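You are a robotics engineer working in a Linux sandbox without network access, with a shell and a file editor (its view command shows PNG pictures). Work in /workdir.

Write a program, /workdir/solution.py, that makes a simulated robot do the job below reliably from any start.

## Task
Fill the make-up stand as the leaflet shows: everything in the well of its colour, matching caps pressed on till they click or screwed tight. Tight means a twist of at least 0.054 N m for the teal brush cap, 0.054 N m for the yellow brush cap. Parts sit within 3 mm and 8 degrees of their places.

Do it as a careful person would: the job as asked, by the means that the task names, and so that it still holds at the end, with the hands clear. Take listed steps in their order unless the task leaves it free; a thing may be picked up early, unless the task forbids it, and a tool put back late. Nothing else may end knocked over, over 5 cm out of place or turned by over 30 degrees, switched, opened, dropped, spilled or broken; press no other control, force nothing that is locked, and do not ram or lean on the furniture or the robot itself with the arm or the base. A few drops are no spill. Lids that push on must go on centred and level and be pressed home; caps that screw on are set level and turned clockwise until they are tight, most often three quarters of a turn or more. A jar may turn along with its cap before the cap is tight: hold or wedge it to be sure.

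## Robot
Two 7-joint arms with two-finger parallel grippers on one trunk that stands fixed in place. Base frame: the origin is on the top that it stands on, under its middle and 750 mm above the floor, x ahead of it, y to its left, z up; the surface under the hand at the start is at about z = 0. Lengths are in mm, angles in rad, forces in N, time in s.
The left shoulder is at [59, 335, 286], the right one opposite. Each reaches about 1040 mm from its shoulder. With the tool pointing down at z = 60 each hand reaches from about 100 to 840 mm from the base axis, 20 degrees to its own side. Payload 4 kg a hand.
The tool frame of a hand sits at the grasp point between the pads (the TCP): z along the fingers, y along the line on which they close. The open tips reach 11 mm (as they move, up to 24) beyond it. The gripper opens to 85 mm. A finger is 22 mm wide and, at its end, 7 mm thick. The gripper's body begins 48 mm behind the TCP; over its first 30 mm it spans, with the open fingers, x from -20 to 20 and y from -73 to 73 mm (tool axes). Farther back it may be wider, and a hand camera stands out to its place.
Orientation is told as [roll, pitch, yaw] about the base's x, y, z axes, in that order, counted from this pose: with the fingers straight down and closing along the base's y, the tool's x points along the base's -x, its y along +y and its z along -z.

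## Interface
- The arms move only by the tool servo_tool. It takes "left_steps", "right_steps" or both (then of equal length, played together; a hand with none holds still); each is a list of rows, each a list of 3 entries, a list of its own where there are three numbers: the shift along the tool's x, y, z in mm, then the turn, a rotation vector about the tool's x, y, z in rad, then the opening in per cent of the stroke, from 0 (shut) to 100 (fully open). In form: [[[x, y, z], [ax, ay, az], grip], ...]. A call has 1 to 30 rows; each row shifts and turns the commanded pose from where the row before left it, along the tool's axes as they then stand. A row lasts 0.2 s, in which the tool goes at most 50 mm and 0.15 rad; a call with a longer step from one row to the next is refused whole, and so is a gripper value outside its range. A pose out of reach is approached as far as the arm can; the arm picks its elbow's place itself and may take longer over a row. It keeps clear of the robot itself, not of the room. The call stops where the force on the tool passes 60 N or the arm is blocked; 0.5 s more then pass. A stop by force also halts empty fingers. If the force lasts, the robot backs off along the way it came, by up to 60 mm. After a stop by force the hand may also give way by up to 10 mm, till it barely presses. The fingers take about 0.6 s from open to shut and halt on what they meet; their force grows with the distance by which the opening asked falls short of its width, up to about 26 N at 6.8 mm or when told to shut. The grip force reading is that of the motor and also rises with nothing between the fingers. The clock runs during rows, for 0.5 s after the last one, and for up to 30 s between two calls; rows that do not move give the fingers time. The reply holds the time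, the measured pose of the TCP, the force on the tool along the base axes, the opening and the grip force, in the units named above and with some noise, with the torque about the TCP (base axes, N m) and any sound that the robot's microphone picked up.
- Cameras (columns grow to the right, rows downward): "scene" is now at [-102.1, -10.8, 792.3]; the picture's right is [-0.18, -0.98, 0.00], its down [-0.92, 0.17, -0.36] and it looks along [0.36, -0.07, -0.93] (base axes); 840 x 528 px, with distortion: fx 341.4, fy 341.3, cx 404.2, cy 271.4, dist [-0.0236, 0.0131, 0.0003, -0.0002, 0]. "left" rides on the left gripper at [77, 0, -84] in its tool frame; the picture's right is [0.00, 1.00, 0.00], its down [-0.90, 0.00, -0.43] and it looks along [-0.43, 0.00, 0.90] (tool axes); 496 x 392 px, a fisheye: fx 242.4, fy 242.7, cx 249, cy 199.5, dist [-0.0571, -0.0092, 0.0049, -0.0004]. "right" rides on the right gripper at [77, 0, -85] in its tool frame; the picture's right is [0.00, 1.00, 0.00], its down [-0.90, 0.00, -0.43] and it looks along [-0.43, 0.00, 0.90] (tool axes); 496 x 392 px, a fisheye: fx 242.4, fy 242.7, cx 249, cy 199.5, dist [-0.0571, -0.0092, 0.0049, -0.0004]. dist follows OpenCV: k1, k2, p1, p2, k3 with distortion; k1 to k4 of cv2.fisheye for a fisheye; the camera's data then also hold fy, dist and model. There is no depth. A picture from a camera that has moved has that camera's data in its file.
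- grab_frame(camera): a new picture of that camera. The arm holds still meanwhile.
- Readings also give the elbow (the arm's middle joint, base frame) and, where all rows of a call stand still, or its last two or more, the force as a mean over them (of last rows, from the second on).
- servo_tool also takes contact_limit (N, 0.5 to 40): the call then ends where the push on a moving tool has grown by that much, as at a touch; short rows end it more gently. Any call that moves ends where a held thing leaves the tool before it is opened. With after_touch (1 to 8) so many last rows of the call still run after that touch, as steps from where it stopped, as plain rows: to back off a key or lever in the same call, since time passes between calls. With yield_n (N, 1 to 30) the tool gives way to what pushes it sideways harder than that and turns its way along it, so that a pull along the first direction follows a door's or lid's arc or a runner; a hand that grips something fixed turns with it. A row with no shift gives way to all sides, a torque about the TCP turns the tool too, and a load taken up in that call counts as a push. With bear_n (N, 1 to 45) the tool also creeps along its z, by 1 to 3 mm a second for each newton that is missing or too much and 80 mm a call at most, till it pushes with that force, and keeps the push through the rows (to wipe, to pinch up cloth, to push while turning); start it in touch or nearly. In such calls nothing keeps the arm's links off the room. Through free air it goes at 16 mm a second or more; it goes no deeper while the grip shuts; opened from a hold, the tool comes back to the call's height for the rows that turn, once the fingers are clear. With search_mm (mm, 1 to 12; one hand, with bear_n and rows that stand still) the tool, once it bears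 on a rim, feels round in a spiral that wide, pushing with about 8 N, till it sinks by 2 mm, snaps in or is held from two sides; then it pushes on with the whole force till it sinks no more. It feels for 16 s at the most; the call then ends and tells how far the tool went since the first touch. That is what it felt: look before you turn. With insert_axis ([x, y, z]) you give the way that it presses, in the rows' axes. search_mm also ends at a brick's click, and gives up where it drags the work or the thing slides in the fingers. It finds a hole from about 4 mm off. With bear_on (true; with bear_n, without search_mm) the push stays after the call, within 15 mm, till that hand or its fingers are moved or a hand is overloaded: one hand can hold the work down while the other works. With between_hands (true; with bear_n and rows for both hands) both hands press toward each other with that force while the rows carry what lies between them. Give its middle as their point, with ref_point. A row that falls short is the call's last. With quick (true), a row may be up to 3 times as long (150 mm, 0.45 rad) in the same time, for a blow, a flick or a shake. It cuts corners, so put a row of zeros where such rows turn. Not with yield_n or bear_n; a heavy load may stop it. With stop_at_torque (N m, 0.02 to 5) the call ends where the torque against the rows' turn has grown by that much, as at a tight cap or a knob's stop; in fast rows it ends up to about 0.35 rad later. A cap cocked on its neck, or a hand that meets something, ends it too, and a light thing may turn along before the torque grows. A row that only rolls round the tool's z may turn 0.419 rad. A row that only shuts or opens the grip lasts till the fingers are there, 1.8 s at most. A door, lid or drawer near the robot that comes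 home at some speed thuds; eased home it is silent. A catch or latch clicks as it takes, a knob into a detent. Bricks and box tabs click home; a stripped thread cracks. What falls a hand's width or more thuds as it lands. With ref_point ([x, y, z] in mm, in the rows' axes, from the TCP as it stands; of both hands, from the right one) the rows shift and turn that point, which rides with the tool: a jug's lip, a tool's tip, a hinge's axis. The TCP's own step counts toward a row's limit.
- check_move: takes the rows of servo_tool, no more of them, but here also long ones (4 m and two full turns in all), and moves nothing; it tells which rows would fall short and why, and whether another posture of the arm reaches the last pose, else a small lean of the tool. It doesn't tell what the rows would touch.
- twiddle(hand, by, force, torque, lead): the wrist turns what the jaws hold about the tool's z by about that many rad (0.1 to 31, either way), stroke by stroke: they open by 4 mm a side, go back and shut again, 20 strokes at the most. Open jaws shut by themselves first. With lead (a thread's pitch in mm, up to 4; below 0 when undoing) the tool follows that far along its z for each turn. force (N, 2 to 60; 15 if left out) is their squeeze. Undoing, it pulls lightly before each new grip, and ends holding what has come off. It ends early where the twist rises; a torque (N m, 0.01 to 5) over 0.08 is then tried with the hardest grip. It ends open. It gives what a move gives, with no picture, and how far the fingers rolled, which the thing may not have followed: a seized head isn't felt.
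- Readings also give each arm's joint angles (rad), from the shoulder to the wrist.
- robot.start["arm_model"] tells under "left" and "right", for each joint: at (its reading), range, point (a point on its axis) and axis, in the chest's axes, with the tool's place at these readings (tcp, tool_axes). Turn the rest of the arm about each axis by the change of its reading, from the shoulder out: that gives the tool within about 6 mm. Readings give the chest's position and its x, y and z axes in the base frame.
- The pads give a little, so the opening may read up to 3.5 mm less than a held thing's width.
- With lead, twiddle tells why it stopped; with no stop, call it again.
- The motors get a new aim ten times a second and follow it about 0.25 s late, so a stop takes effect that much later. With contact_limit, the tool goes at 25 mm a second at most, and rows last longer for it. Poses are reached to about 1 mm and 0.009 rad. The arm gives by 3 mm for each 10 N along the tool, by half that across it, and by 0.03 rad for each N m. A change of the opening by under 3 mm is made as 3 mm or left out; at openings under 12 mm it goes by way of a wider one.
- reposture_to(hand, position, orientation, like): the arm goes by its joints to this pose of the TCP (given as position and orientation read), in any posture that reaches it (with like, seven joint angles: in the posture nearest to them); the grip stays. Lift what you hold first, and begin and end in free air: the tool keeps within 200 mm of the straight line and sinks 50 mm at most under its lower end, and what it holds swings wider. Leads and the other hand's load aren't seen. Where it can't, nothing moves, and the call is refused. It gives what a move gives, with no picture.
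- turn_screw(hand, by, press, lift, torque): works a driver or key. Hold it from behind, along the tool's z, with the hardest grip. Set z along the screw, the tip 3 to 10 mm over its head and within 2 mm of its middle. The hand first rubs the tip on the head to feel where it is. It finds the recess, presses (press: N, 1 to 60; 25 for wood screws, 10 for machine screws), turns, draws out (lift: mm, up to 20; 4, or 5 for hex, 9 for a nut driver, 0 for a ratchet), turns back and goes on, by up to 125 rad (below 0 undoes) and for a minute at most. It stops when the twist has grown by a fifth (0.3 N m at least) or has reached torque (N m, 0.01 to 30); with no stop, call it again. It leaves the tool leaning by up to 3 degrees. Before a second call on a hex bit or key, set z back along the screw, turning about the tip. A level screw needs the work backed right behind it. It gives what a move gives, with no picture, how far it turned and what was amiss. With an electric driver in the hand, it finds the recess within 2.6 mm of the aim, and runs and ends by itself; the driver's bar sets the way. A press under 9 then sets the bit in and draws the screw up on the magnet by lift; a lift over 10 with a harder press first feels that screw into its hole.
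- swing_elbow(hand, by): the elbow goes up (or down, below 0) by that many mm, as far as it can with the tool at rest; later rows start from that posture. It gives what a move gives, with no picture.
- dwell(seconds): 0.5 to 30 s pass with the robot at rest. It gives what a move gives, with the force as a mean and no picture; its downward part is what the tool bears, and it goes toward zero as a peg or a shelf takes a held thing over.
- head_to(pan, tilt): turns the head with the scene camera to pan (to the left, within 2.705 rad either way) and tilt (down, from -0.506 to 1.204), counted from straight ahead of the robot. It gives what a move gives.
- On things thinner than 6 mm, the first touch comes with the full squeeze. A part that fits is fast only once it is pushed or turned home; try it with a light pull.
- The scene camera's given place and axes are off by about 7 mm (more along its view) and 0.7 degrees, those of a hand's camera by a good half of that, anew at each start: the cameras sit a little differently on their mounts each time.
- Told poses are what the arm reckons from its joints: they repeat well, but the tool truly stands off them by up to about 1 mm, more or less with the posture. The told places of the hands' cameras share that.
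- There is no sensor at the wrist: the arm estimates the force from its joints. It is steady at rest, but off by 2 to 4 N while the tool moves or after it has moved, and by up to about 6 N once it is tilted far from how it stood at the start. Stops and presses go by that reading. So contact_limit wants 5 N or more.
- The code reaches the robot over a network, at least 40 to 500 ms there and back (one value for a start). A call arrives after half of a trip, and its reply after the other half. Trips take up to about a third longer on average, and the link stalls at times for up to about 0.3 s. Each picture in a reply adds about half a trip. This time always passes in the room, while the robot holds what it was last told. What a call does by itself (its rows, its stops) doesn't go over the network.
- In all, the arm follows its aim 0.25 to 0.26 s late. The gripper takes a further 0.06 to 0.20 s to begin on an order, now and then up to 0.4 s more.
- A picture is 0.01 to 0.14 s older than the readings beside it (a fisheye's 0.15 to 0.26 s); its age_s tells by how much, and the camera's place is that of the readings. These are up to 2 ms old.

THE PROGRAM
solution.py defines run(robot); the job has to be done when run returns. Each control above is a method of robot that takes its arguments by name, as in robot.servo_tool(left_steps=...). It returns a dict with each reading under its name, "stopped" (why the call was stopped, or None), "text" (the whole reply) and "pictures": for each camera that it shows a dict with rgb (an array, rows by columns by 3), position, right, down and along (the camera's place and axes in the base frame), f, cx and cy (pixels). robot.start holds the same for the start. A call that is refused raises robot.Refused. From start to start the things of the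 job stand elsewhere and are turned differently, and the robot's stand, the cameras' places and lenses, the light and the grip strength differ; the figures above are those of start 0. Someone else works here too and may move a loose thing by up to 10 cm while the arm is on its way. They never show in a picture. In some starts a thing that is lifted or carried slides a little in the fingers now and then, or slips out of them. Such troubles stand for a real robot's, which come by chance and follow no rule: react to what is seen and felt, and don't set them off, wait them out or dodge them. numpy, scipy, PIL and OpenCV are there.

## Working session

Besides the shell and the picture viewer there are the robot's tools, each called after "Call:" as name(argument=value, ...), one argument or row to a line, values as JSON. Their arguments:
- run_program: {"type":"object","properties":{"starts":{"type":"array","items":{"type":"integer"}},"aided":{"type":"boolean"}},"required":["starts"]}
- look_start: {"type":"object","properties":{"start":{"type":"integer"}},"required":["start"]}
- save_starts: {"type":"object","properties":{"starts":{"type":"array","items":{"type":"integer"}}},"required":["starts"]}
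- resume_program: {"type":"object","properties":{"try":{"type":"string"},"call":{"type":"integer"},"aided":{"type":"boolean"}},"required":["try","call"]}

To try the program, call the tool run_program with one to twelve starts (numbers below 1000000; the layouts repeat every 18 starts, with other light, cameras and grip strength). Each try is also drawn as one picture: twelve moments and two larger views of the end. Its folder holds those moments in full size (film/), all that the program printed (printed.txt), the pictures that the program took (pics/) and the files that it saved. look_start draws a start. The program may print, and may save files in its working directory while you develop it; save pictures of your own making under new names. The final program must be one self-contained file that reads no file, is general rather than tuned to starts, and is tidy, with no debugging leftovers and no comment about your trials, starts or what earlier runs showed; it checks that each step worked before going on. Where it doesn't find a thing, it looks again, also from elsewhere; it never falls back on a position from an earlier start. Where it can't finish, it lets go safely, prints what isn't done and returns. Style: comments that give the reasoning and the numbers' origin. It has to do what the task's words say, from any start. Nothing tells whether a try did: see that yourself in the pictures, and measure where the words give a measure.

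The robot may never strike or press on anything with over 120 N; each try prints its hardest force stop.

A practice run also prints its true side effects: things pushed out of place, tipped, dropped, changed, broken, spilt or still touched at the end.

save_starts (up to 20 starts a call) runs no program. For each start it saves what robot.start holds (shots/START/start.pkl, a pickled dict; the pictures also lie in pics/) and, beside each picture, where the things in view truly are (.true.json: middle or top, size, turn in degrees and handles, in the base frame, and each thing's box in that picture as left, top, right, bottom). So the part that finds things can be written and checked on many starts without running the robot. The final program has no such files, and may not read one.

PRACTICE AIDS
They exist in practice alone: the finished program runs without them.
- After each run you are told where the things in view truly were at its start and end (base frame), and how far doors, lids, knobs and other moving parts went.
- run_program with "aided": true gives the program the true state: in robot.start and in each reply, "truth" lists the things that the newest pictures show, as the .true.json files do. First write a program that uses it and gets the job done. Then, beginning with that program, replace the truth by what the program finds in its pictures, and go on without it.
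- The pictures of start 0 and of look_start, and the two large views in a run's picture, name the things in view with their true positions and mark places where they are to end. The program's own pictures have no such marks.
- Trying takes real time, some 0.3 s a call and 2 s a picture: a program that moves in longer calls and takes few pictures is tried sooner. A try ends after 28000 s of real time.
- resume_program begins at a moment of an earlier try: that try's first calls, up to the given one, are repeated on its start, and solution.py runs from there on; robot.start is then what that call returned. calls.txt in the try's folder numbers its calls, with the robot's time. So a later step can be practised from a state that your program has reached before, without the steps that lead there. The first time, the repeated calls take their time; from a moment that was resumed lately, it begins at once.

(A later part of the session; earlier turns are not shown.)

```bash
cd /workdir && cat src/f_arm.py
```

```text
from e_scene import *
# ---------------------------------------------------------------------------------------------
# Moving the arms
# ---------------------------------------------------------------------------------------------

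STROKE = 85.0
TOUCHED = "changed by as much"      # the words by which a reply tells that its contact limit was met
# Balls (x, y, z, radius in the tool frame) round the gripper's body, its plug, the cameras and the wrist.
HAND_BODY = np.array([(0, 0, -112, 42), (-40, 0, -100, 24), (74, 0, -98, 32), (54, 24, -150, 30), (54, -24, -150, 30),
                      (0, 0, -160, 46), (0, 0, -205, 46), (0, 0, -250, 48), (0, 0, -309, 66)], float)
# What a rad of each joint costs on a way. Bending the wrist over to its other side sweeps the hand widest.
EFFORT = (0.15, 0.3, 0.15, 0.2, 0.3, 0.8, 0.1)
SWEEP = (12, 12, 10, 10, 6, 6, 2)       # tests for each rad of a joint: one for about each 60 mm that it sweeps
# Plain postures in which an arm may wait, with the hand pointing down or raised forward.
RESTS = np.array([(pan, lean, 0, elbow, 0, np.pi - lean - elbow - tilt, roll) for pan, lean, elbow, tilt, roll in product(
    np.linspace(-1.2, 1.2, 9), (0.4, 0.15, -0.2, -0.5, -0.8), (1.6, 1.9, 2.2), (0, 0.5, 1), (-2.2, -1.1, 0, 1.1, 2.2))])
# A way is either a line of poses for the servo or the postures between swings; `trail` has all postures passed.
Route = namedtuple("Route", "line stops trail")


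@lru_cache(None)
def hand_balls(width):
    """The hand as a few balls that enclose it."""
    tip = finger_tip(width)
    finger = np.array([(0, width / 2 + 5, tip - 9, 15), (0, width / 2 + 12, tip - 30, 19),
                       (0, width / 2 + 18, tip - 52, 23), (0, 40, -68, 30)])
    return np.vstack([finger, finger * (1, -1, 1, 1), HAND_BODY])


@lru_cache(None)
def hand_points(width):
    """The hand in detail: the fingers and the palm as balls without size on their faces."""
    points = []
    for spacing, grid in hand_blocks(width):
        for axis in range(3):
            first, last = np.take(grid, 0, axis), np.take(grid, 1, axis)
            grid = np.linspace(first, last, int(norm(last - first).max() / spacing) + 2, axis=axis)
        outer = np.ones(grid.shape[:3], bool)
        outer[1:-1, 1:-1, 1:-1] = False
        points.append(np.pad(grid[outer], ((0, 0), (0, 1))))
    return np.vstack(points + [HAND_BODY])


def hover_over(tool, balls):
    """The tool pose straight over this one at which it may travel."""
    return shifted(tool, (HOVER - (apply(tool, balls[:, :3])[:, 2] - balls[:, 3]).min()) * EZ)


def steps_between(a, b, length, angle):
    """The shares of the way from a to b at which even steps of at most this size end."""
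    count = int(np.ceil(max(*np.divide(apart(a, b), (length, angle)), 1e-6)))
    return np.arange(1, count + 1) / count


def swing(a, b):
    """The postures passed when the joints turn evenly from a to b."""
    return np.linspace(a, b, int(abs(b - a) @ SWEEP) + 3)


def ball_gaps(points, radii, others):
    """For each posture of one arm, its least gap to the balls (points, radii) of the other."""
    centres, sizes = others[0].reshape(-1, 3), np.broadcast_to(others[1], others[0].shape[:-1]).ravel()
    return np.array([(cdist(row, centres) - sizes - radii[:, None]).min() for row in points])


class Arm:
    """One arm. `aim` is the pose that the servo was last told, `held` that of a held part in the tool frame."""

    def __init__(self, robot, readings, scene, hand):
        self.robot, self.readings, self.scene, self.hand = robot, readings, scene, hand
        chest = pose(np.array(readings["chest axes"]).T, readings["chest position"])
        self.chain = Chain(readings["arm_model"][hand], chest)
        self.aim, self.opening = self.tool, STROKE
        self.side, self.mount, self.other = np.sign(self.chain.shoulder[1]), np.eye(4), None
        self.held, self.load = None, np.zeros((0, 4))
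        self.clicked = False    # whether a snap has been heard since this was last reset
        self.way_back = []      # the places by which the hand gets out of the clutter

    def hold(self, part, held):
        self.scene.carried, self.held = part, held
        self.load = balls_of(part, held) if part else np.zeros((0, 4))

    @property
    def tool(self):
        axes = Rotation.from_euler("xyz", self.readings[self.hand + "_orientation"]).as_matrix() @ TOOL_DOWN
        return pose(axes, self.readings[self.hand + "_position"])

    @property
    def joints(self):
        return np.array(self.readings[self.hand + "_joint angles"])

    @property
    def width(self):
        return float(np.clip(self.readings[self.hand + "_gripper_width"], 0, STROKE))

    # ---- servo ------------------------------------------------------------------------------

    def play(self, poses, still=0, **options):
        """Send one row for each pose, and so many still ones. Gives the text of the replies."""
        poses, text = list(poses) + [poses[-1] if poses else self.aim] * still, ""
        for first in range(0, len(poses), 30):
            rows = []
            for goal in poses[first:first + 30]:
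                step, self.aim = inverse(self.aim) @ goal, goal
                rows.append([step[:3, 3].round(6).tolist(), turn_of(step[:3, :3]).round(8).tolist(),
                             100 * self.opening / STROKE])
            reply = self.robot.servo_tool(**{self.hand + "_steps": rows}, **options)
            self.readings.update(reply)
            text += reply["text"]
            self.clicked |= "snap" in text
            miss = np.array(apart(self.aim, self.tool))
            short = any(miss > (2.5, 0.02)) if "out of reach" in text else not options and any(miss > (10, 0.08))
            if reply["stopped"] or short:
                self.aim = self.tool
                if TOUCHED in text:
                    break
                raise Hitch(f"the {self.hand} arm stopped: {reply['stopped'] or 'it fell short'}")
        return text

    def rows_to(self, goals, length, angle):
        """The poses of the rows along straight lines. They are shorter where a joint would turn by over 0.2 rad,
        since the servo then lets the elbow go its own way."""
        poses, joints = [self.aim], self.joints
        for start, goal in zip([self.aim, *goals], goals):
            for share in steps_between(start, goal, length, angle):
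                end = between(start, goal, share)
                before, joints = joints, self.chain.follow(joints, end)[0]
                count = min(int(abs(joints - before).max() / 0.2) + 1, 5)
                poses += [between(poses[-1], end, (k + 1) / count) for k in range(count)]
        return poses[1:]

    def move(self, *goals, speed=1.0):
        """Go through free air. The last row is split up so that the arm stops without a swing."""
        poses = self.rows_to(goals, 48 * speed, 0.145 * speed)
        poses.insert(-1, between([self.aim, *poses][-2], poses[-1], 0.75))
        self.play(poses, still=2)
        self.aim = between(self.aim, self.tool, 0.4)    # the servo's aim shows only in readings that stick by 0.5 mm

    def feel(self, *goals, limit, step=5.0, still=0):
        """Go slowly till the push grows by `limit` N. Gives the text of the replies."""
        return self.play(self.rows_to(goals, step, 0.03), still, contact_limit=limit)

    def grip(self, opening):
        self.opening = opening
        self.play([], still=2)

    def withdraw(self):
        places, self.way_back = self.way_back, []
        if places:
            self.move(*(pose(self.aim[:3, :3], place) for place in places), speed=0.4)

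    def twiddle(self, by, torque, lead):
        """Turn what stands between the fingers. Gives how far they rolled and whether the torque was reached."""
        reply = self.robot.twiddle(hand=self.hand, by=by, force=15, torque=torque, **({"lead": lead} if lead else {}))
        self.readings.update(reply)
        self.aim, self.opening = self.tool, self.width
        rolled = re.search(r"fingers rolled: *-?([\d.]*\d)", reply["text"])
        return float(rolled[1]) if rolled else 0.0, "rose to the torque" in reply["text"]

    # ---- planning ---------------------------------------------------------------------------

    def links(self, joints):
        """The balls round the upper arm, the elbow and the forearm for a batch of postures, and the tool's poses."""
        tool, points, _ = self.chain.forward(joints)
        elbow, wrist = points[:, 3], tool[:, :3, 3] - self.chain.hand * tool[:, :3, 2]
        centres = np.concatenate([np.linspace(self.chain.shoulder + 0 * elbow, elbow, 9, axis=1)[:, 1:],
                                  np.linspace(elbow, wrist, 7, axis=1)[:, 1:-1]], 1)
        return centres, np.array([56, 54, 52, 52, 52, 54, 60, 80, 60, 52, 50, 50, 54]), tool

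    def body(self, joints):
        """The balls round the whole arm with its load."""
        centres, radii, tool = self.links(joints)
        hand = np.vstack([hand_balls(round(self.width)), hand_balls(round(self.opening))[:8], self.load])
        return np.concatenate([centres, apply(tool, hand[:, :3])], 1), np.append(radii, hand[:, 3])

    def elbow_room(self, joints, first):
        """For each posture, the gap (up to 60 mm) to the room and the clutter of the balls from this one outward."""
        points, radii = self.body(joints)
        gaps = np.minimum(self.scene.room_gaps(points, radii, 60), points[..., 2] - radii - CLUTTER_TOP)
        return gaps[:, first:].min(1)

    def strain(self, joints):
        """How awkward each posture is: near a stop, near a lock or near the furniture. Infinite if it won't do."""
        centres, radii, tool = self.links(joints)
        slack, agility, elbow = self.chain.slack(joints), self.chain.agility(joints), centres[:, 7]
        # The elbow may be off its planned place, most of all near a joint's stop, from which the servo steers away.
        stray = np.outer(8 + 25 * ramp(-slack, -0.35, -0.2), 1 - abs(np.arange(-4, 6)) / 7)
        room = (self.scene.room_gaps(centres[:, 3:], radii[3:], 110) - stray).min(1)    # less the balls at its base
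        own = (norm(apply(tool, HAND_BODY[:, :3])[:, :, None] - centres[:, None, :7])
               - HAND_BODY[:, 3:] - radii[:7]).min((1, 2))
        cost = (ramp(-slack, -0.5, 0) + 1.5 * ramp(-room, -75, 0) ** 2 + ramp(-agility, -0.12, 0)
                + ramp(-elbow[:, 2], -650, 0) + ramp(-self.side * elbow[:, 1], -150, 50)
                + 0.5 * ramp(abs(joints[:, 0]), 1.5, 3) + 4 * ramp(centres[:, -1, 1] - self.scene.narrows, 20, 100))
        fine = ((slack > 0.06) & (agility > 0.035) & (room > 0) & (own > 10) & (elbow[:, 2] > 330)
                & (tool[:, 2, 2] < -0.2) & (tool[:, 2, 3] < 580))
        return np.where(fine, cost, np.inf)

    def trace(self, joints, path):
        """Follow a path from postures at its start. Of those that can: the worst strain, and all postures passed."""
        trail, cost = np.zeros((len(joints), 0, 7)), np.zeros(len(joints))
        poses = path[:1] + [between(a, b, share) for a, b in zip(path, path[1:])
                            for share in steps_between(a, b, 60, 0.25)]
        for goal in poses:
            if not len(joints):
                break
            joints = self.chain.follow(joints, goal, 2)
            cost = np.maximum(cost, self.strain(joints))
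            keep = np.isfinite(cost)
            joints, cost, trail = joints[keep], cost[keep], np.concatenate([trail, joints[:, None]], 1)[keep]
        return cost, trail

    def stances(self, path):
        if not all(len(self.chain.postures(goal)) for goal in path[1:]):
            return np.zeros(0), np.zeros((0, 1, 7))
        return self.trace(self.chain.postures(path[0]), path)

    def passes(self, trail, avoid):
        """Whether the arm can travel through these postures over the clutter, and past the balls to avoid."""
        if len(trail) > 24 and not self.passes(np.vstack([trail[:-1:5], trail[-1]]), avoid):
            return False
        points, radii = self.body(trail)
        lowest = (points[..., 2] - radii).min(1)
        # Between the ends of its way the arm lags and cuts corners.
        lag = np.minimum(25, 0.1 * np.minimum(norm(points - points[0]), norm(points - points[-1])))
        gaps = (self.scene.room_gaps(points[:, 3:], radii[3:], 30) - lag[:, 3:]).min(1)
        fingers = points[:, 13]     # they stay in the part of the room that has been seen
        if (lowest.min() < min(CLUTTER_TOP, lowest[0] - 2) or gaps.min() < min(0, gaps[0] - 1)
                or fingers[:, 2].max() > 680 or fingers[:, 0].min() < 20):
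            return False
        return avoid is None or (gaps := ball_gaps(points, radii, avoid)).min() > min(10, gaps[0] - 1)

    def lines(self, goal):
        """Ways for the servo to a pose: straight, or in an arch, on which the hand may roll the long way round."""
        yield [goal]
        for rise, roll in product((40, 120), (0, 2 * np.pi, -2 * np.pi)):
            yield [shifted(between(self.aim, goal, share), rise * np.sin(np.pi * share) * EZ)
                   @ pose(turn(share * roll * EZ)) for share in np.arange(1, 9) / 8]

    def route(self, path, avoid=None, end_off=None, tried=()):
        """A Route to the start of a path after which the arm can follow it; or None.

        The way keeps off the balls `avoid`, and its end off the balls `end_off`. No swing ends in a `tried` posture.
        """
        def ranked(costs, trails):
            if end_off is not None and len(costs):
                costs = np.where(ball_gaps(*self.body(trails[:, -1]), end_off) > 10, costs, np.inf)
            return [(costs[k], trails[k]) for k in np.argsort(costs) if np.isfinite(costs[k])]

        def untried(joints):
            return all(abs(joints - other).max() > 0.3 for other in tried)

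        costs, trails = self.stances(path)
        ends = ranked(costs + abs(trails[:, 0] - self.joints) @ EFFORT, trails)
        good_enough = np.inf if tried or not ends else ends[0][0] + 0.4
        fallback = None
        for line in self.lines(path[0]) if len(costs) else ():
            for cost, trail in ranked(*self.trace(self.joints[None], [self.aim, *line, *path[1:]])):
                arrival = sum(len(steps_between(a, b, 60, 0.25)) for a, b in zip([self.aim, *line], line))
                if self.passes(trail[:arrival + 1], avoid):
                    if self.strain(trail[arrival:]).max() < good_enough:
                        return Route(line, [], trail)
                    fallback = fallback or Route(line, [], trail)
        trails = [trail for _, trail in ends if untried(trail[0])][:6]
        for trail in trails:
            if self.passes(swing(self.joints, trail[0]), avoid):
                return Route([], [self.joints, trail[0]], np.vstack([swing(self.joints, trail[0]), trail]))
        return fallback or trails and self.roundabout(trails[:4], avoid, len(tried)) or None

    def roundabout(self, trails, avoid, seed):
        """A Route of several swings to the start of one of these trails: they branch out from both ends till they meet."""
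        def nearest(tree, joints):
            return [tree[k] for k in np.argsort(norm(([branch[-1] for branch in tree] - joints) * SWEEP))[:2]]

        chance, trees = np.random.default_rng(seed), ([[self.joints]], [[trail[0]] for trail in trails])
        for side in np.arange(800) % 2:
            lure = trees[1 - side][chance.integers(len(trees[1 - side]))][-1] + chance.normal(size=7)
            branch = nearest(trees[side], lure)[0]
            scatter = chance.normal(size=(16, 7)) * (1, 0.6, 1, 0.6, 1, 1, 1)
            vias = branch[-1] + chance.uniform(0.05, 0.5) * (2 * unit(lure - branch[-1]) + scatter)
            costs = self.strain(vias) - self.elbow_room(vias, 3) / 20
            via = vias[np.argmin(costs)]
            if costs.min() == np.inf or not self.passes(swing(branch[-1], via), avoid):
                continue
            trees[side].append(branch + [via])
            for other in nearest(trees[1 - side], via):
                if self.passes(swing(other[-1], via), avoid):
                    ahead, stops = (branch + [via] + other[::-1])[::1 - 2 * side], [self.joints]
                    while len(ahead) > 1:       # leave out the stops that aren't needed
                        ahead = next(ahead[k:] for k in range(len(ahead) - 1, 0, -1)
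                                     if k == 1 or self.passes(swing(ahead[0], ahead[k]), avoid))
                        stops.append(ahead[0])
                    trail = min(trails, key=lambda trail: norm(trail[0] - stops[-1]))
                    return Route([], stops, np.vstack([*map(swing, stops, stops[1:]), trail]))
        return None

    # ---- travel -----------------------------------------------------------------------------

    def reposture(self, trail):
        """Swing through postures, in pieces that stray less from the straight way than reposture_to allows:
        200 mm, 50 mm downward, and little in the tilt of a load."""
        tools = self.chain.forward(trail)[0]
        places = tools[:, :3, 3]
        bulge, tilt = np.max([apart(tool, between(tools[0], tools[-1], share))
                              for tool, share in zip(tools, np.linspace(0, 1, len(tools)))], 0)
        dip = places[[0, -1], 2].min() - places[:, 2].min()
        if len(trail) < 7 or bulge < 150 and dip < 30 and (self.held is None or tilt < 0.2):
            try:
                reply = self.robot.reposture_to(
                    hand=self.hand, position=places[-1].tolist(), like=trail[-1].tolist(),
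                    orientation=Rotation.from_matrix(tools[-1, :3, :3] @ TOOL_DOWN).as_euler("xyz").tolist())
            except self.robot.Refused:
                if len(trail) < 7:
                    raise
            else:
                self.readings.update(reply)
                self.aim = between(tools[-1], self.tool, 1.0 if reply["stopped"] else 0.4)
                if reply["stopped"]:
                    raise Hitch(f"the {self.hand} arm stopped: {reply['stopped']}")
                return
        # Split near the middle, but not with the upper arm upright, where the pose leaves the shoulder undetermined.
        split = 1 + np.argmin((abs(np.linspace(-1, 1, len(trail))) + 0.6 * ramp(-abs(trail[:, 1]), -0.25, -0.1))[1:-1])
        self.reposture(trail[:split + 1])
        self.reposture(trail[split:])

    def travel(self, path, avoid=None, end_off=None):
        """Go to the first pose of a path, in a posture from which the arm can follow the rest."""
        tried = []
        while len(tried) < 6 and (route := self.route(path, avoid, end_off, tried)):
            if avoid is None:
                self.other.make_way(*self.body(route.trail))
            if route.line:
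                self.move(*route.line)
                if len(self.trace(self.joints[None], path)[0]):
                    return
            # A swing ends only near the posture asked, or is refused; either way the rest is planned anew.
            tried.append(route.stops[-1] if route.stops else self.joints)
            with suppress(self.robot.Refused):
                for stop in route.stops[1:]:
                    self.reposture(swing(self.joints, stop))
        raise NoWay(f"the {self.hand} arm has no free way to {np.rint(path[0][:3, 3])}")

    def make_way(self, points, radii):
        """Get well out of the balls that the other arm will sweep: to this arm's own side, rearing up if need be."""
        for margin in (90, 30, 12):
            swept = points, radii + margin
            if ball_gaps(*self.body(self.joints), swept)[0] > 0:
                return
            centres, sizes = self.body(RESTS)
            tools, room = self.chain.forward(RESTS)[0], self.elbow_room(RESTS, 13)
            costs = (self.strain(RESTS) + abs(RESTS - self.joints) @ EFFORT + 3 * tools[:, 2, 2] - room / 60
                     + abs(tools[:, 1, 3] - self.chain.shoulder[1]) / 200)
            rests = (k for k in np.argsort(costs) if costs[k] < np.inf and room[k] > 25
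                     and ball_gaps(centres[k:k + 1], sizes, swept)[0] > min(margin, 25))
            for k in islice(rests, 0, 12, 3):
                with suppress(NoWay):
                    self.travel([tools[k]], self.other.body(self.other.joints), swept)
                    return
        raise NoWay(f"the {self.hand} arm can't make way")
```

```bash
cd /workdir && cat src/g_plan.py
```

```text
from f_arm import *
# ---------------------------------------------------------------------------------------------
# Choosing grips. Costs are in arbitrary points; about 4 stand for a whole extra move of the part.
# ---------------------------------------------------------------------------------------------

@dataclass(eq=False)
class Grip:
    cost: float
    tool: np.ndarray        # the tool's pose in the part's frame
    slant: tuple = ()       # the lean (degrees) from the part's axis, and on which side the camera is
    blind: bool = False     # the camera can't tell which way the part points as the hand comes near


# A grip on a part at rest. The paths lead from the gripping pose up, with open fingers and with the part.
Hold = namedtuple("Hold", "arm grip opening empty loaded")
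# Take a part by this hold to a pose on the table, or (spot = None) to its place in the stand; or only shove it.
Transfer = namedtuple("Transfer", "hold spot shove", defaults=(None, False))
STEEPEST = 1.08         # the tool leans no more (rad), or the wrist would come down among the clutter
CAMERA = np.array([77.0, 0.0, -84.0])       # in the tool frame
BACK_OFF = 40.0         # the open fingers come and go along their own length for so many mm


def way_of(hold):
    """The poses through which a hand goes to take a part."""
    return hold.empty[::-1] + hold.loaded[1:]


def cheapest(options, *tests, haste=0.3):
    """The (cost, item) that is about the cheapest after all tests, or None.

    A test gives an extra cost and a new item, or None. The slow tests are run only on what looks best so far.
    """
    heap = [(cost, number, 0, item) for number, (cost, item) in enumerate(options)]
    heapify(heap)
    while heap:
        cost, number, passed, item = heappop(heap)
        if passed == len(tests):
            return cost + haste * passed, item
        result = tests[passed](item)
        if result:
            heappush(heap, (cost + result[0] - haste, number, passed + 1, result[1]))
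    return None


@lru_cache(None)
def grips_of(kind):
    """All grips across a part's axis, from its top (lean 0) round to aslant from its foot."""
    part = Part("blue", kind)
    first, last = GRIP_ZONES[kind]
    solid = Solids(blocks_of(part, np.eye(4), 0))
    hand = hand_points(2 * part.radius + 1)
    sleeve = 18 * (kind == "lipstick")      # thinner, but firm enough where the fingers get at nothing else
    heights = np.arange(first + 0.25, last + sleeve, 0.5)
    lowest = 3 + max(STAND_TOP - SEATS[kind], 0)        # pads at this height just clear the stand's top
    # The pads' leading corner gets fully past the axis, or down to what the part lies on, or down to a board beside it.
    depths = [part.radius - 1.6, 5.4, 3.4] + [-3.0] * part.square       # flat sides hold even short of the axis
    grips = []
    for lean in (0, 12, 24, 35, 45, 55, 70, 90, 102, 114, 126, 140):
        sin, cos = np.sin(np.radians(lean)), np.cos(np.radians(lean))
        for past in {round(depth, 1) for depth in (11 * abs(cos) + 8 * sin, *depths) if lean > 30 or depth > 10}:
            for bottom in np.arange(lowest % 5 - 20, last + sleeve, 2.5 if lean == 90 and past < part.radius else 5):
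                tip = np.array([11 * abs(cos) - past, 0, bottom + 11 * sin])
                axes = axes_from((-sin, 0, -cos), EY)
                across, _, along = ((heights[:, None] * EZ - tip) @ axes).T
                held = heights[(abs(across) < 11) & (along < 0) & (along > -37.5)]
                by_sleeve = 50 < lean < 130 and sum(held > last) >= 28
                held = held[held < last] if any(held < last) else held
                length = sum(held < last) / 2
                tool = pose(axes, tip - finger_tip(2 * part.radius) * axes[:, 2])
                if (length >= 5 or by_sleeve) and solid.gaps(apply(tool, hand[:, :3]), hand[:, 3], 1).min() > 0:
                    cost = (0.04 * max(14 - length, 0) ** 2 + 0.02 * max(24 - length, 0) + 0.5 * max(7.8 - past, 0)
                            + 0.02 * abs(held.mean() - 0.42 * part.high[2]))
                    for flip, turned in enumerate((tool, tool @ pose(turn(np.pi * EZ)))):
                        eye = apply(turned, CAMERA - BACK_OFF * EZ) - part.core
                        blind = kind == "lipstick cap" and abs(eye[2]) - part.core[2] < 0.3 * norm(eye)
                        behind_hair = kind == "blusher brush" and not flip and 12 < lean < 55      # it hides the well
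                        grips.append(Grip(cost + behind_hair, turned, (lean, flip), blind))
    return grips


def touches_of(part, way, out):
    """Grips for moving a lying part this way, with the shut fingertips 3 mm off it in the direction `out`."""
    solid = Solids(blocks_of(part, part.frame, 3))
    for (tilt, side), quarter in product([(0, 0), *product((0.45, 0.9), range(8))], range(4)):
        axes = axes_from(-EZ, way) @ turn(tilt * heading(side * np.pi / 4)) @ turn(quarter * np.pi / 2 * EZ)
        points = hand_points(0)[:, :3] @ axes.T
        lowest = points[points[:, 2] < points[:, 2].min() + 0.1].mean(0)
        for aside in (0, 7, -7):        # off the middle they keep clear of a wall beside the part
            places = apply(part.frame, part.core) + aside * np.cross(EZ, way) - lowest + np.arange(10, 60)[:, None] * out
            clear = solid.gaps(places[:, None] + points, 0, 1).min(1) > 0
            if clear.any():
                tool = inverse(part.frame) @ pose(axes, places[np.argmax(clear)])
                yield Grip(abs(aside) / 4, tool, (tilt, side, quarter))


class Site:
    """A part at rest in one pose, and the ways in which a hand can hold it there."""

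    def __init__(self, scene, part, frame, shunned, without=(), nudge=0.0):
        self.scene, self.part, self.frame, self.shunned, self.nudge = scene, part, frame, shunned, nudge
        self.floor = scene.floor_at(part.middle(frame) + [30 * heading(angle) for angle in range(6)]).min() + 1.2
        self.in_stand = norm((scene.goal(part) - frame)[:3, 3]) < 8
        under = [p for p in (scene.host(part),) if p in scene.placed and self.in_stand]
        self.ground = scene.ground(*(post(p.frame, 0, 0, 1.4 * p.radius, GRIP_ZONES[p.kind][1], 4) for p in under))
        self.clutter = scene.clutter(part, *under, *without, nudge=nudge)
        self.width = 2 * part.radius
        self.openings = [(self.width + 12, 0), (self.width + 5, 0.5)]       # with their costs
        self.strains, self.hold = {}, lru_cache(None)(self.find_hold)
        if part.square:         # where need be, the pads turn it square to themselves
            rolls = np.add.outer((0, 0.25, -0.25) if nudge else (0,), np.arange(4) * np.pi / 2).ravel()
        elif abs(frame[2, 2]) > 0.9:
            rolls = np.radians(np.arange(0, 360, 15))
        else:                   # round the roll at which the fingers close level
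            rolls = np.arctan2(frame[2, 1], frame[2, 0]) + np.radians([0, 8, -8, 15, -15, 25, -25, 40, -40])
        self.frames = frame @ np.array([pose(turn(roll * EZ)) for roll in rolls])
        self.way_out = self.find_way_out()

    def find_way_out(self):
        """Shifts that bring the part out from under the trolley or the like, before it can be lifted."""
        balls = balls_of(self.part, self.frame)

        def headroom(shift):
            rising = balls[:, :3] + shift + np.arange(0, 130, 15)[:, None, None] * EZ
            return self.scene.room.gaps(rising, balls[:, 3], 60).min()

        def worth(shift):
            sliding = balls[:, :3] + np.linspace(14 * EZ, shift, 5)[:, None]
            return headroom(shift) + 4 * self.clutter.gaps(sliding, balls[:, 3], 2).min()

        if headroom(0) > 4:
            return []
        return [14 * EZ, max((35 * heading(angle) + 20 * EZ for angle in np.radians(np.arange(0, 360, 15))), key=worth)]

    def find_hold(self, arm, grip):
        """The best (cost, Hold) with this grip, at any roll about the part's axis; or None."""
        width, tools = self.width, self.frames @ grip.tool
        tilts = np.arccos(np.clip(-tools[:, 2, 2], -1, 1))
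        spans = norm(apply(tools, [-arm.chain.hand * EZ])[:, 0] - arm.chain.shoulder)
        tips = [(x, y, finger_tip(width)) for x in (-11, 11) for y in (-width / 2 - 10, width / 2 + 10)]
        options = []
        for roll in np.flatnonzero((tilts < STEEPEST) & (abs(spans - 475) < 235)
                                   & (apply(tools, tips)[..., 2].min(1) > self.floor)):
            failures = sum(norm(tools[roll, :3, 3] - tool[:3, 3]) < 25 and apart(tools[roll], tool)[1] < 0.3
                           for tool in self.shunned)
            if failures < 3 and self.strains.get((arm, grip.slant, roll), 0) < np.inf:
                turning = np.arccos(np.clip((np.sum(tools[roll, :3, :3] * arm.aim[:3, :3]) - 1) / 2, -1, 1))
                options.append((tilts[roll] ** 2 + 0.1 * turning + 2.5 * failures, roll))

        def clear_of_room(roll):
            tool = tools[roll]
            back = shifted(tool, -BACK_OFF * tool[:3, 2])
            balls = hand_balls(width + 12)
            empty = [tool, back, hover_over(back, balls)]
            loaded = [tool] + [shifted(tool, shift) for shift in self.way_out]
            loaded.append(hover_over(loaded[-1], np.vstack([balls, balls_of(self.part, inverse(grip.tool))])))
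            gap = min(self.scene.room_gaps(apply(np.array(poses), tested[:, :3]), tested[:, 3], 20).min()
                      for poses, tested in (([back, *loaded], HAND_BODY), ([empty[-1], loaded[-1]], balls)))
            return (1.5 * (1 - gap / 20) ** 2, (roll, empty, loaded)) if gap > 0 else None

        def clear_of_clutter(item):
            roll, empty, loaded = item
            aside = norm((loaded[-2] - loaded[0])[:3, 3])
            shut = self.gap(width, [loaded[0]]) and self.gap(width, along_path(loaded, np.arange(15, 91 + aside, 25)))
            for opening, price in self.openings:
                gap = shut and self.gap(opening, along_path(empty, (0, 12, 25, 40, 60, 85)))
                if gap:
                    sight = np.linspace(apply(empty[1], CAMERA), apply(self.frame, self.part.core), 20)[:-3]
                    price += 2 * (self.clutter.gaps(sight, 0, 1).min() < 0)     # the last look would be blocked
                    return price + 1.5 * (1 - min(gap, shut) / 8) ** 2, (roll, Hold(arm, grip, opening, empty, loaded))
            return None

        def within_reach(item):
            roll, hold = item
            if (arm, grip.slant, roll) not in self.strains:
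                costs, _ = arm.stances(way_of(hold))
                self.strains[arm, grip.slant, roll] = costs.min(initial=np.inf)
            strain = self.strains[arm, grip.slant, roll]
            return (strain, hold) if strain < np.inf else None

        return cheapest(options, clear_of_room, clear_of_clutter, within_reach)

    def gap(self, width, tools):
        """The hand's least gap to the clutter at these poses, up to 8 mm; 0 if it touches anything."""
        hand = hand_points(width)
        points = apply(np.array(tools), hand[:, :3])
        low = points[..., 2] - hand[:, 3] < CLUTTER_TOP
        if not low.any():
            return 8.0
        points, radii = points[low], np.broadcast_to(hand[:, 3], low.shape)[low]
        if self.ground.gaps(points, radii, 1).min() < 0 or (self.scene.over_cloth(points) - radii).min() < -2:
            return 0.0
        # Where need be, a hand that feels its way also uses up most of the margin round the furniture.
        return max(min(self.clutter.gaps(points, radii, 8).min(),
                       self.scene.room.gaps(points, radii - 0.8 * self.nudge, 8).min()), 0.0)


def along_path(path, distances):
    """The poses at these distances along a path without turns."""
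    places = np.array([tool[:3, 3] for tool in path])
    way = np.append(0, np.cumsum(norm(np.diff(places, axis=0))))
    return [pose(path[0][:3, :3], [np.interp(d, way, column) for column in places.T]) for d in distances]


class Planner:
    def __init__(self, scene, arms):
        self.scene, self.arms = scene, arms
        self.shunned = []       # tool poses at which something went wrong; three entries rule a pose out
        self.shoves = []        # from where and which way parts have been shoved

    def site(self, part, frame, **options):
        return Site(self.scene, part, frame, self.shunned, **options)

    def link(self, start, end):
        """The best (cost, Hold at the start) that suits both sites; or None."""
        slopes = np.arccos(np.clip([start.frame[2, 2], end.frame[2, 2]], -1, 1))
        grips = grips_of(start.part.kind)
        least_tilts = slopes - np.radians([grip.slant[:1] for grip in grips])
        firmness = 2.5 if end.in_stand else 1       # fitting a part takes a better grip than moving it
        unsure = 8 * (start.part.pointing < 0.15)
        options = [(firmness * grip.cost + unsure * grip.blind + 6 * (arm.side * start.frame[1, 3] < -60) + tilts @ tilts,
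                    (arm, grip, tilts ** 2))
                   for grip, tilts in zip(grips, least_tilts) if abs(tilts).max() < STEEPEST for arm in self.arms]

        def at_start(item):
            found = start.hold(*item[:2])
            return found and (found[0] - item[2][0], (*item, found[1]))

        def at_end(item):
            found = end.hold(*item[:2])
            return found and (found[0] - item[2][1], (item[3], found[1]))

        def confirmed(holds):       # their reach may so far have been judged by a like grip
            return all(len(hold.arm.stances(way_of(hold))[0]) for hold in holds) and (0.0, holds[0])

        return cheapest(options, at_start, at_end, confirmed, haste=0.8)

    def spots(self, part, near):
        """(cost, pose) for free places at which to put a part down, so that it can be taken from its top end."""
        scene = self.scene
        clutter = scene.clutter(part)
        grid = np.stack(np.meshgrid(np.arange(150, 461, 15), np.arange(-390, 391, 15), 0.0), -1).reshape(-1, 3)
        grid[:, 2] = scene.floor_at(grid)
        grid = grid[grid[:, 2] < STAND_TOP]
        poses = [(0.0, part.lying(0, 0, 0, yaw)) for yaw in np.radians(np.arange(0, 360, 30))]
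        if part.kind in ("nail polish", "lipstick", "lipstick cap"):
            poses.append((0.0 if part.square else 1.5, np.eye(4)))      # slim things might topple
        found = []
        for price, frame in poses:
            # The part, and room for the fingers beside it, must be on one level.
            area = [(0, y, z) for y in (-24, 0, 24) for z in np.linspace(part.low[2] - 8, part.high[2] + 8, 5)]
            area = apply(frame, area) if frame[2, 2] < 0.5 else [26 * heading(a) for a in range(6)] + [0 * EZ]
            points = grid[:, None] + np.multiply(area, (1, 1, 0)) + 8 * EZ
            gap = np.minimum(clutter.gaps(points, 0, 30), scene.room.gaps(points + 40 * EZ, 30, 30)).min(1)
            free = (gap > 2) & (scene.floor_at(points) == grid[:, 2:]).all(1) & (scene.over_cloth(points) > 7).all(1)
            wrists = grid + 330 * unit(frame[:3, 2] + EZ)
            unease = np.min([abs(norm(wrists - arm.chain.shoulder) - 450) for arm in self.arms], 0)
            roomy = scene.room_gaps(wrists, 75, 60)
            free &= (unease < 170) & (roomy > 0)
            cost = (price + 1.5 * (1 - gap / 30) ** 2 + norm((grid - near)[:, :2]) / 300 + (unease / 170) ** 2
                    + (1 - roomy / 60) + ((grid[:, 0] - 320) / 130) ** 2)
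            for _ in range(3):
                if free.any():
                    best = np.flatnonzero(free)[np.argmin(cost[free])]
                    found.append((cost[best], shifted(frame, grid[best])))
                    free &= norm(grid - grid[best]) > 70
        return found

    def detour(self, start, sure=True, away_from=None):
        """The best (cost, Transfer) from a site to a free spot; if sure, to one from which the stand can be reached."""
        part = start.part
        goal = self.site(part, self.scene.goal(part))

        def there(frame):
            site = self.site(part, frame)
            found = self.link(start, site)
            return found and (found[0], (site, found[1]))

        def onward(item):
            found = self.link(item[0], goal) if sure else (0.0,)
            return found and (found[0], Transfer(item[1], item[0].frame))

        spots = [(cost, frame) for cost, frame in self.spots(part, part.middle())
                 if away_from is None or norm(part.middle(frame) - away_from) > 150]
        return self.link(start, start) and cheapest(spots, there, onward, haste=3.5)

    def transfer(self, part, **options):
        """The next move that brings a part nearer to its place, or None."""
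        start = self.site(part, part.frame, **options)
        direct = self.link(start, self.site(part, self.scene.goal(part)))
        # The slope of a leaning part isn't seen well enough to fit it anywhere, so it is laid flat first.
        leaning = 0.12 < abs(part.frame[2, 2]) < 0.99
        plans = [(direct[0] + 20 * leaning, Transfer(direct[1]))] if direct else []
        if not plans or plans[0][0] > 9:
            found = self.detour(start)
            if not found and not plans and part.frame[2, 2] < 0.99:
                found = self.detour(start, sure=False)
            plans += [found] if found else []
        return min(plans, key=lambda plan: plan[0])[1] if plans else None

    def swivel(self, part):
        """A Hold askew to a lying part, from which the shutting fingers turn it so that it can be gripped; or None."""
        most = 0.75 if part.high[2] > 60 else 0.4       # more would jam a short part between its corners
        for angle in (most, -most):
            frame = nudged(part.frame, np.append(0 * EZ, angle * EZ), apply(part.frame, part.core))
            there, site = (self.site(part, frame, nudge=8) for _ in range(2))
            site.width += 60 * most - 4
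            site.openings, site.clutter = [(site.width, 0)], self.scene.clutter()
            site.floor += finger_tip(there.width) - finger_tip(site.width)
            found = self.link(there, there) and self.link(site, site)
            if found and there.gap(there.width, found[1].empty[:1]):
                return found[1]
        return None

    def shove(self, part):
        """A Hold from which the shut fingertips move a lying part toward a place where it can be gripped; or None."""
        balls = balls_of(part, part.frame)
        # Across its axis a part may be pushed, or drawn with the fingers on it; endways pushed, but not at a brush.
        angles = [90, -90, 180, 150, -150] + [0, 30, -30] * (part.kind != "brush cap") + [60, -60, 120, -120] * part.square
        for length, angle in product((12, 25, 50, 100, 170), sorted(angles, key=lambda a: (a % 90 > 0, a == 180))):
            way = turn(np.radians(angle) * EZ) @ unit(part.frame[:3, 2] * (1, 1, 0))
            if any(norm(part.middle() - place) < 3 and way @ tried > 0.7 for place, tried in self.shoves):
                continue        # it doesn't budge that way
            site, there = (self.site(part, shifted(part.frame, by * way), nudge=8) for by in (0, length))
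            passed = balls[:, :3] + np.linspace(0, length, 12)[:, None, None] * way
            gaps = np.array([solids.gaps(passed, balls[:, 3], -2).min(1)
                             for solids in (site.ground, site.clutter, self.scene.room)])
            if (gaps < gaps[:, :1] - 2).any() or not self.link(there, there):
                continue
            # What rolls goes half as far as the fingers on it, and must not run out from under them.
            for out, stroke in [(-way, length + 3), (EZ, length if part.square else 11)][:1 + (30 < abs(angle) < 150)]:
                site.frames, site.way_out, site.width, site.openings = part.frame[None], [stroke * way], 0, [(0, 0)]
                options = [(grip.cost, (arm, grip)) for grip in touches_of(part, way, out) for arm in self.arms]
                if found := cheapest(options, lambda item: site.find_hold(*item)):
                    self.shoves.append((part.middle(), way))
                    return found[1]
        return None

    def next_move(self, parts):
        """(part, Transfer) for the first of these parts that can be moved, or for what is in its way; else None."""
        for nudge, part in product((0, 8), parts):
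            found = self.transfer(part, nudge=nudge)
            if found:
                return part, found
        for part in parts:
            near = [p for p in self.scene.others(part, *self.scene.placed) if norm(p.middle() - part.middle()) < 260
                    or norm(p.middle() - self.scene.goal(part)[:3, 3]) < 140]
            for without in [(p,) for p in near] + list(combinations(near, 2)):
                start = self.site(part, part.frame, without=without, nudge=8)
                for other in without if self.link(start, start) else ():
                    found = self.detour(self.site(other, other.frame, nudge=8), False, part.middle())
                    if found:
                        return other, found[1]
            if abs(part.frame[2, 2]) < 0.7 and (hold := not part.square and self.swivel(part) or self.shove(part)):
                return part, Transfer(hold, shove=True)
        return None
```

```bash
cd /workdir && cat src/h_look.py
```

```text
from g_plan import *
# ---------------------------------------------------------------------------------------------
# Keeping the scene up to date
# ---------------------------------------------------------------------------------------------

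class Slide:
    """Follows a held part. It can only slide along the pads, the way its weight has pulled, and turn between them.

    That is what lets a single picture tell its pose, for all that it shows depth poorly.
    """

    def __init__(self, part, gripped, tool):
        self.part, self.gripped, self.downs = part, gripped, [-tool[2, :3]]
        self.far = False        # whether it has gone too far for its pose to be known well

    def follow(self, tool, held, view, mask):
        """The part's pose in the tool frame: as it was gripped, unless the outline clearly lies elsewhere.
        Where little of that shows, it stays as last `held`."""
        self.downs.append(-tool[2, :3])
        pieces = [piece for piece in view.outline(self.part, tool @ self.gripped, mask) if piece[0] != "hair"]
        if sum(len(piece[1]) for piece in pieces) < 30:
            return held
        ways = [np.arctan2(x, z) for x, _, z in self.downs]
        ways = np.linspace(min(ways) - 0.14, max(ways) + 0.14, 3 + int(np.ptp(ways) / 0.2))
        angles = np.radians((-16, -8, -4, 0, 4, 8, 16))
        way, length, angle = np.array(list(product(ways, np.arange(-1.5, 30, 0.5), angles))).T
        shifts = length[:, None] * np.column_stack([np.sin(way), 0 * way, np.cos(way)])
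        middle, scores = self.part.middle(self.gripped), 0.0
        for paint, points, _, normals in pieces:
            moved = (apply(inverse(tool), points) - middle) @ turn(np.outer(angle, -EY)) + (middle + shifts)[:, None]
            # The light background bleeds half a pixel into the outline.
            scores += view.sharpness(paint, view.project(apply(tool, moved)) - 0.5 * normals, normals).sum(1)
        scores = scores * (1 - 0.006 * length - 0.6 * abs(angle))       # small slides are likelier
        best = np.argmax(scores)
        firm = scores[(length < 1.6) & (angle == 0)].max() >= 0.8 * scores[best]
        held = self.gripped if firm else nudged(self.gripped, np.append(shifts[best], angle[best] * EY), middle)
        sharp, spilt = outline_marks(self.part, tool @ held, [view], [mask])
        self.far = spilt > sharp or not firm and (length[best] > 12 or abs(angle[best]) > 0.1)
        return held


class Eyes:
    def __init__(self, robot, scene, arms):
        self.robot, self.scene, self.arms = robot, scene, arms
        self.leaflet = self.castor = self.slide = None
        self.doubted = set()    # things that a single picture didn't show in their places
        self.trusted = set()    # those of them that a look round then found there after all

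    def look(self, arm):
        """A view from a hand, with the hands and what it holds blanked out."""
        view = View(self.robot.grab_frame(camera=arm.hand)["pictures"][arm.hand], arm.mount, 0.5)
        view.usable = view.open_to(None, [make_hand(each.tool, each.width) for each in self.arms])
        if arm.held is not None:
            part = self.scene.carried
            self.check_held(arm, part, view)
            view.usable = view.open_to(None, [Thing(part.name, part.pieces, arm.tool @ arm.held)])
        return view

    def check_held(self, arm, part, view):
        if arm.width < 3:
            raise Hitch(f"the {part.name} has slipped out")
        alike = [thing for thing in self.scene.others() + self.scene.dots() if thing.colour == part.colour]
        arm.hold(part, self.slide.follow(arm.tool, arm.held, view, view.open_to(None, alike)))
        # Light may fall into the mouth of a lying cap, but hardly to the bottom of one that is held upside down.
        frame = arm.tool @ arm.held
        if (part.kind == "lipstick cap" and frame[2, 2] > 0.9
                and part.points_back(4 * end_evidence(part, frame, [view], [view.usable]))):
            arm.hold(part, part.reversed(arm.held))
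            self.slide.gripped = part.reversed(self.slide.gripped)
            raise Hitch(f"the {part.name} is upside down")

    def get_bearings(self):
        """Find the boards and the furniture in the first pictures, or else in new ones from higher up."""
        pictures, views = self.robot.start["pictures"].values(), []
        for pan in (0.35, -0.35, None):
            for picture in pictures:
                views.append(View(picture, np.eye(4), 6))
                views[-1].usable = views[-1].open_to(None, [make_hand(arm.tool, arm.width) for arm in self.arms])
            boards = {hand: find_board(views, hand) for hand in HANDS}
            leaflet, castor = find_leaflet(views), boards["left"] and find_trolley(views, boards["left"])
            if pan is None or all(found is not None for found in (boards["right"], leaflet, castor)):
                break
            self.robot.head_to(pan=pan, tilt=1.15)
            for arm in self.arms:
                arm.move(shifted(arm.aim, 30 * EZ) @ pose(turn(pan * EZ)), speed=0.5)
            pictures = [self.robot.grab_frame(camera=camera)["pictures"][camera] for camera in ("scene", *HANDS)]
        if not all(boards.values()):
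            raise Hitch("the boards with the parts are not in sight")
        self.scene.boards, self.leaflet, self.castor = boards, leaflet, castor
        self.scene.furnish(leaflet, castor)

    def look_round(self, arm, centre, height=220, count=4):
        """Views from a hand that points down over a place, or as near to it as it can, and rolls between them."""
        balls = np.vstack([hand_balls(0), arm.load])
        rolls = (np.arange(count) - (count - 1) / 2) * 6.1 / count
        shifts = [0 * EX] + [radius * heading(k * np.pi / 4) for radius in range(25, 150, 25) for k in range(8)]
        for shift in shifts:
            tool = flat_pose(*(centre + shift)[:2], height, yaw_of(arm.aim @ pose(TOOL_DOWN))) @ pose(TOOL_DOWN)
            all_round = tool @ np.array([pose(turn(roll * EZ)) for roll in np.arange(0, 6.2, 0.4)])
            costs, trails = arm.stances([tool])
            if (self.scene.room_gaps(apply(all_round, balls[:, :3]), balls[:, 3], 20).min() < 15
                    or costs.min(initial=np.inf) > 1.6):
                continue
            last_joint = trails[np.argmin(costs + abs(trails[:, 0] - arm.joints)[:, :6].max(1)), 0, 6]
            path = [tool @ pose(turn((roll - last_joint) * arm.chain.signs[6] * EZ))
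                    for roll in (rolls if last_joint < 0 else -rolls)]
            with suppress(NoWay):
                arm.opening = 0.0
                arm.travel(path)
                views = [self.look(arm)]
                for goal in path[1:]:
                    arm.move(goal)
                    views.append(self.look(arm))
                return views
        raise NoWay(f"the {arm.hand} hand can't get over {np.rint(centre[:2])}")

    def nearest_arm(self, place):
        return min(self.arms, key=lambda arm: norm(arm.chain.shoulder - place) + norm(arm.aim[:3, 3] - place))

    def calibrate(self, arm):
        """Find the stand, and from it the camera's place on the hand. It fails if the stand is moved meanwhile."""
        scene = self.scene
        middle = between(*(board.frame for board in scene.boards.values()), 0.5)
        for aside in (0, -80, 60, 0, 0):
            known = scene.stand.frame
            views = self.look_round(arm, middle[:3, 3] + aside * EX if known is None else known[:3, 3], 180, 3)
            mount, misfit = solve_mount(views, scene.stand)
            if self.find_stand(views) and misfit < 0.8:
                arm.mount = mount
                return
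        raise Hitch(f"the {arm.hand} camera doesn't show the stand well")

    def survey(self):
        scene = self.scene
        self.get_bearings()
        looks = []
        for arm in self.arms[::-1]:
            self.calibrate(arm)
            views = self.look_round(arm, scene.boards[arm.hand].frame[:3, 3])
            board = scene.boards[arm.hand] = find_board(views, arm.hand) or scene.boards[arm.hand]
            if arm.hand == "right":
                scene.cloth = find_cloth(views, board)
            else:
                castor = find_trolley(views, board)
                scene.furnish(self.leaflet, self.castor if castor is None else castor)
            looks.append((views, board.frame[:3, 3]))
        self.search(looks)

    def search(self, looks):
        """Look for all missing parts in (views, middle of their region)."""
        scene = self.scene
        for (views, centre), part in product(looks, scene.missing()):
            if part.frame is None and self.near_stand(centre):
                self.find_in_place(part, views)
        for colour in WELLS:
            # A part's shape may also fit on the other part of its colour, so each gets the first pick in turn.
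            orders = permutations(part for part in scene.missing() if part.colour == colour)
            _, picks = max((self.pick_places(order, looks) for order in orders), key=lambda item: item[0])
            for part, frame, views in picks:
                part.frame, part.sunk = frame, part.sunk if frame[2, 2] > 0.9 else None
            for part, frame, views in picks:
                part.pointing = end_evidence(part, frame, views, self.masks(views, part))

    def pick_places(self, parts, looks):
        """Let parts take the best places that are left, one by one. Gives their worth, and each (part, pose, views)."""
        scene, total, picks = self.scene, 0, []
        taken = scene.others() + scene.dots()
        for part in parts:
            part.sunk = 24 if part.kind == "blusher brush" else None        # it may stand in its holder
            board = scene.boards["right" if part.kind in HOSTS else "left"]     # the one with its socket or peg
            likely = board.middle() if part.last_seen is None else part.last_seen
            found = []
            for views, centre in looks:
                if best := search_part(part, views, taken, scene.floor_at, norm((TABLE - centre)[..., :2]) < 270):
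                    far = ramp(norm(part.middle(best.frame) - likely), 120, 400)
                    found.append((max(best.gain, 20) * (1 - 0.5 * far), best.frame, views))
            if found:
                worth, frame, views = max(found, key=lambda item: item[0])
                total += worth
                picks.append((part, frame, views))
                taken.append(Thing(part.name, part.pieces, frame, part.colour))
        return total, picks

    def find_in_place(self, part, views):
        """See whether a part that was lost sight of stands in its place, having slipped in."""
        scene, host = self.scene, self.scene.host(part)
        if part.last_seen is None or host not in (None, *scene.placed):
            return
        last_seen = part.last_seen
        scene.place(part, scene.goal(part))
        seen = match(part, part.frame, views, self.masks(views, part))
        if seen.share < LEAST_SHARE[part.kind] or seen.whole < 0.6 or not self.sits(part, views):
            scene.lose(part)
            part.last_seen = last_seen
        elif host is None:
            scene.done.add(part)

    def review(self, place):
        """Look round over a place, and bring all that is near it up to date."""
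        scene = self.scene
        views = self.look_round(self.nearest_arm(place), place)
        before = {thing: thing.middle() for thing in self.doubted if thing.frame is not None}
        if (scene.stand in self.doubted or self.near_stand(place)) and self.find_stand(views):
            self.doubted.discard(scene.stand)
        for hand, board in scene.boards.items():
            if norm((board.middle() - place)[:2]) < 150:
                scene.boards[hand] = find_board(views, hand) or board
        in_doubt = {part for part in scene.others() if part in before and norm((before[part] - place)[:2]) < 150}
        self.doubted -= in_doubt
        amiss = {part for part in scene.done if norm((part.middle() - place)[:2]) < 130 and not self.sits(part, views)}
        amiss |= {cap for cap in scene.placed if scene.host(cap) in amiss}
        for part in amiss | self.gone(views, place) | in_doubt - set(scene.placed):
            scene.lose(part)
        self.search([(views, place)])
        self.trusted |= {thing for thing, middle in before.items() if thing not in self.doubted
                         and thing.frame is not None and norm(thing.middle() - middle) < 5}

    def catch_up(self):
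        """Look for doubted and missing things where they were last seen, then all over the table."""
        scene = self.scene
        left, right = (scene.boards[hand].frame[:3, 3] for hand in HANDS)
        elsewhere = [(left + right) / 2 + (x, 0, 0) for x in (70, -110)]
        elsewhere += [board + (x, side * y, 0) for x, y in ((0, 0), (130, 60), (-110, 150), (-130, -100))
                      for board, side in ((left, 1), (right, -1))]
        visited = []
        while True:
            self.doubted = {thing for thing in self.doubted if thing.frame is not None}
            wanted = [thing.middle() for thing in self.doubted] + [part.last_seen for part in scene.missing()]
            if not wanted:
                return
            wanted = [place for place in wanted if place is not None]
            elsewhere.sort(key=lambda place: norm(place - wanted[0]) if wanted else 0)
            places = [place for place in wanted + elsewhere if all(norm((place - old)[:2]) > 50 for old in visited)]
            if not places:
                break
            visited.append(places[0])
            with suppress(NoWay):
                self.review(places[0])
        scene.given_up.update(scene.missing())
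        self.doubted.clear()

    # ---- checks on the way ------------------------------------------------------------------

    def masks(self, views, part):
        """What can be seen of a part in each view."""
        others, middle = self.scene.others(part), part.middle()
        if middle[2] < STAND_TOP + 10 and self.scene.floor_at(middle) < STAND_TOP:
            others.append(self.scene.stand)
        if part in self.scene.placed:
            others = [other for other in others if other is not self.scene.host(part)]
        twins = [other for other in others if other.colour == part.colour]
        return [view.open_to(middle, others) & view.open_to(None, twins) for view in views]

    def near_stand(self, place):
        return norm((self.scene.stand.middle() - place)[:2]) < 200

    def stand_fit(self, frame, views):
        """The stand's pose near this one; None if too few of its dots are where they should be."""
        scene, before = self.scene, self.scene.stand.frame
        scene.move_stand(frame)
        masks = [view.open_to(None, scene.others()) for view in views]
        if before is not None:
            scene.move_stand(before)
        scene.stand.frame = before

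        def prior(trial):
            return np.append(level_prior(0)(trial), (trial - frame)[:2, 3] / 3)

        frame = fit(scene.stand, frame, views, masks, prior)
        rings = [apply(frame, (points + points.mean(0)) / 2) for _, points in scene.stand.pieces[1:]]
        right = sum(likeness(views[-1:], masks[-1:], colour, ring).mean() for colour, ring in zip(WELLS, rings))
        in_sight = sum(sample(masks[-1], views[-1].project(ring)).mean() for ring in rings)
        return frame if right >= 0.6 * in_sight - 0.3 else None

    def find_stand(self, views):
        """Find the stand where it was, or else anywhere in the views; tell whether it was found."""
        before = self.scene.stand.frame
        frame = None if before is None else self.stand_fit(before, views)
        for view in views[::-1]:
            if frame is None and (rough := find_stand(view)) is not None:
                frame = self.stand_fit(rough, [view])
        if frame is not None:
            self.scene.move_stand(frame)
        return frame is not None

    def gone(self, views, place):
        """The parts round a place that the views no longer show."""
        parts = [part for part in self.scene.others()
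                 if norm((part.middle() - place)[:2]) < 170 and self.scene.cap_on(part) is None]
        matches = [match(part, part.frame, views, self.masks(views, part)) for part in parts]
        return {part for part, seen in zip(parts, matches) if seen.plain and seen.whole < 0.15}

    def sits(self, part, views):
        """Whether a part looks as it should in the stand. A lipstick under its cap is out of sight."""
        if part.kind == "lipstick" and self.scene.cap_on(part):
            return True
        sharp, spilt = outline_marks(part, part.frame, views, self.masks(views, part))
        return sharp > 0.26 and (spilt < 0.2 or part.kind in HOSTS)

    def doubt(self, things):
        things = set(things) - self.trusted
        if things:
            self.doubted |= things
            raise Moved("the " + " and the ".join(thing.name for thing in things) + " may have been moved")

    def check_stand(self, views):
        frame = self.stand_fit(self.scene.stand.frame, views)
        if frame is None:
            self.doubt([self.scene.stand])
        elif self.scene.move_stand(frame) > 8:
            raise Moved("the stand has been moved")

    def check_round(self, views, place):
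        """Make sure that nothing has been moved near a place to which a hand is about to go down."""
        sight = unit(views[-1].frame[:3, 3] - self.scene.stand.frame[:3, 3] - STAND_TOP * EZ)
        if self.near_stand(place) and sight[2] > 0.42:      # from lower down, glare hides the dots
            self.check_stand(views)
        self.doubt(self.gone(views[-1:], place) - set(self.scene.placed))

    def refit(self, part, views):
        """Correct where a resting part is and how it is turned. Its height and slope stay."""
        before, masks = part.frame, self.masks(views, part)
        frame = fit(part, before, views, masks, resting_prior(part, before))
        seen = match(part, frame, views[-1:], masks[-1:])
        if seen.plain and max(seen.share, seen.whole) < 0.3:
            self.doubt([part])
            return
        yaw = turn_of(frame[:3, :3] @ before[:3, :3].T)[2] if part.square or abs(before[2, 2]) < 0.9 else 0.0
        core = apply(before, part.core)
        frame = nudged(before, np.append((apply(frame, part.core) - core) * (1, 1, 0), yaw * EZ), core)
        if part not in self.scene.placed:
            part.frame = frame
        elif norm((frame - self.scene.goal(part))[:2, 3]) < 2:      # a well has no more play than that
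            self.scene.place(part, frame)

    def check_ends(self, part, views):
        """Make sure, from near by, which way a part points."""
        if part.points_back(end_evidence(part, part.frame, views, self.masks(views, part))):
            part.frame = part.reversed(part.frame)
            raise Moved(f"the {part.name} points the other way")
```

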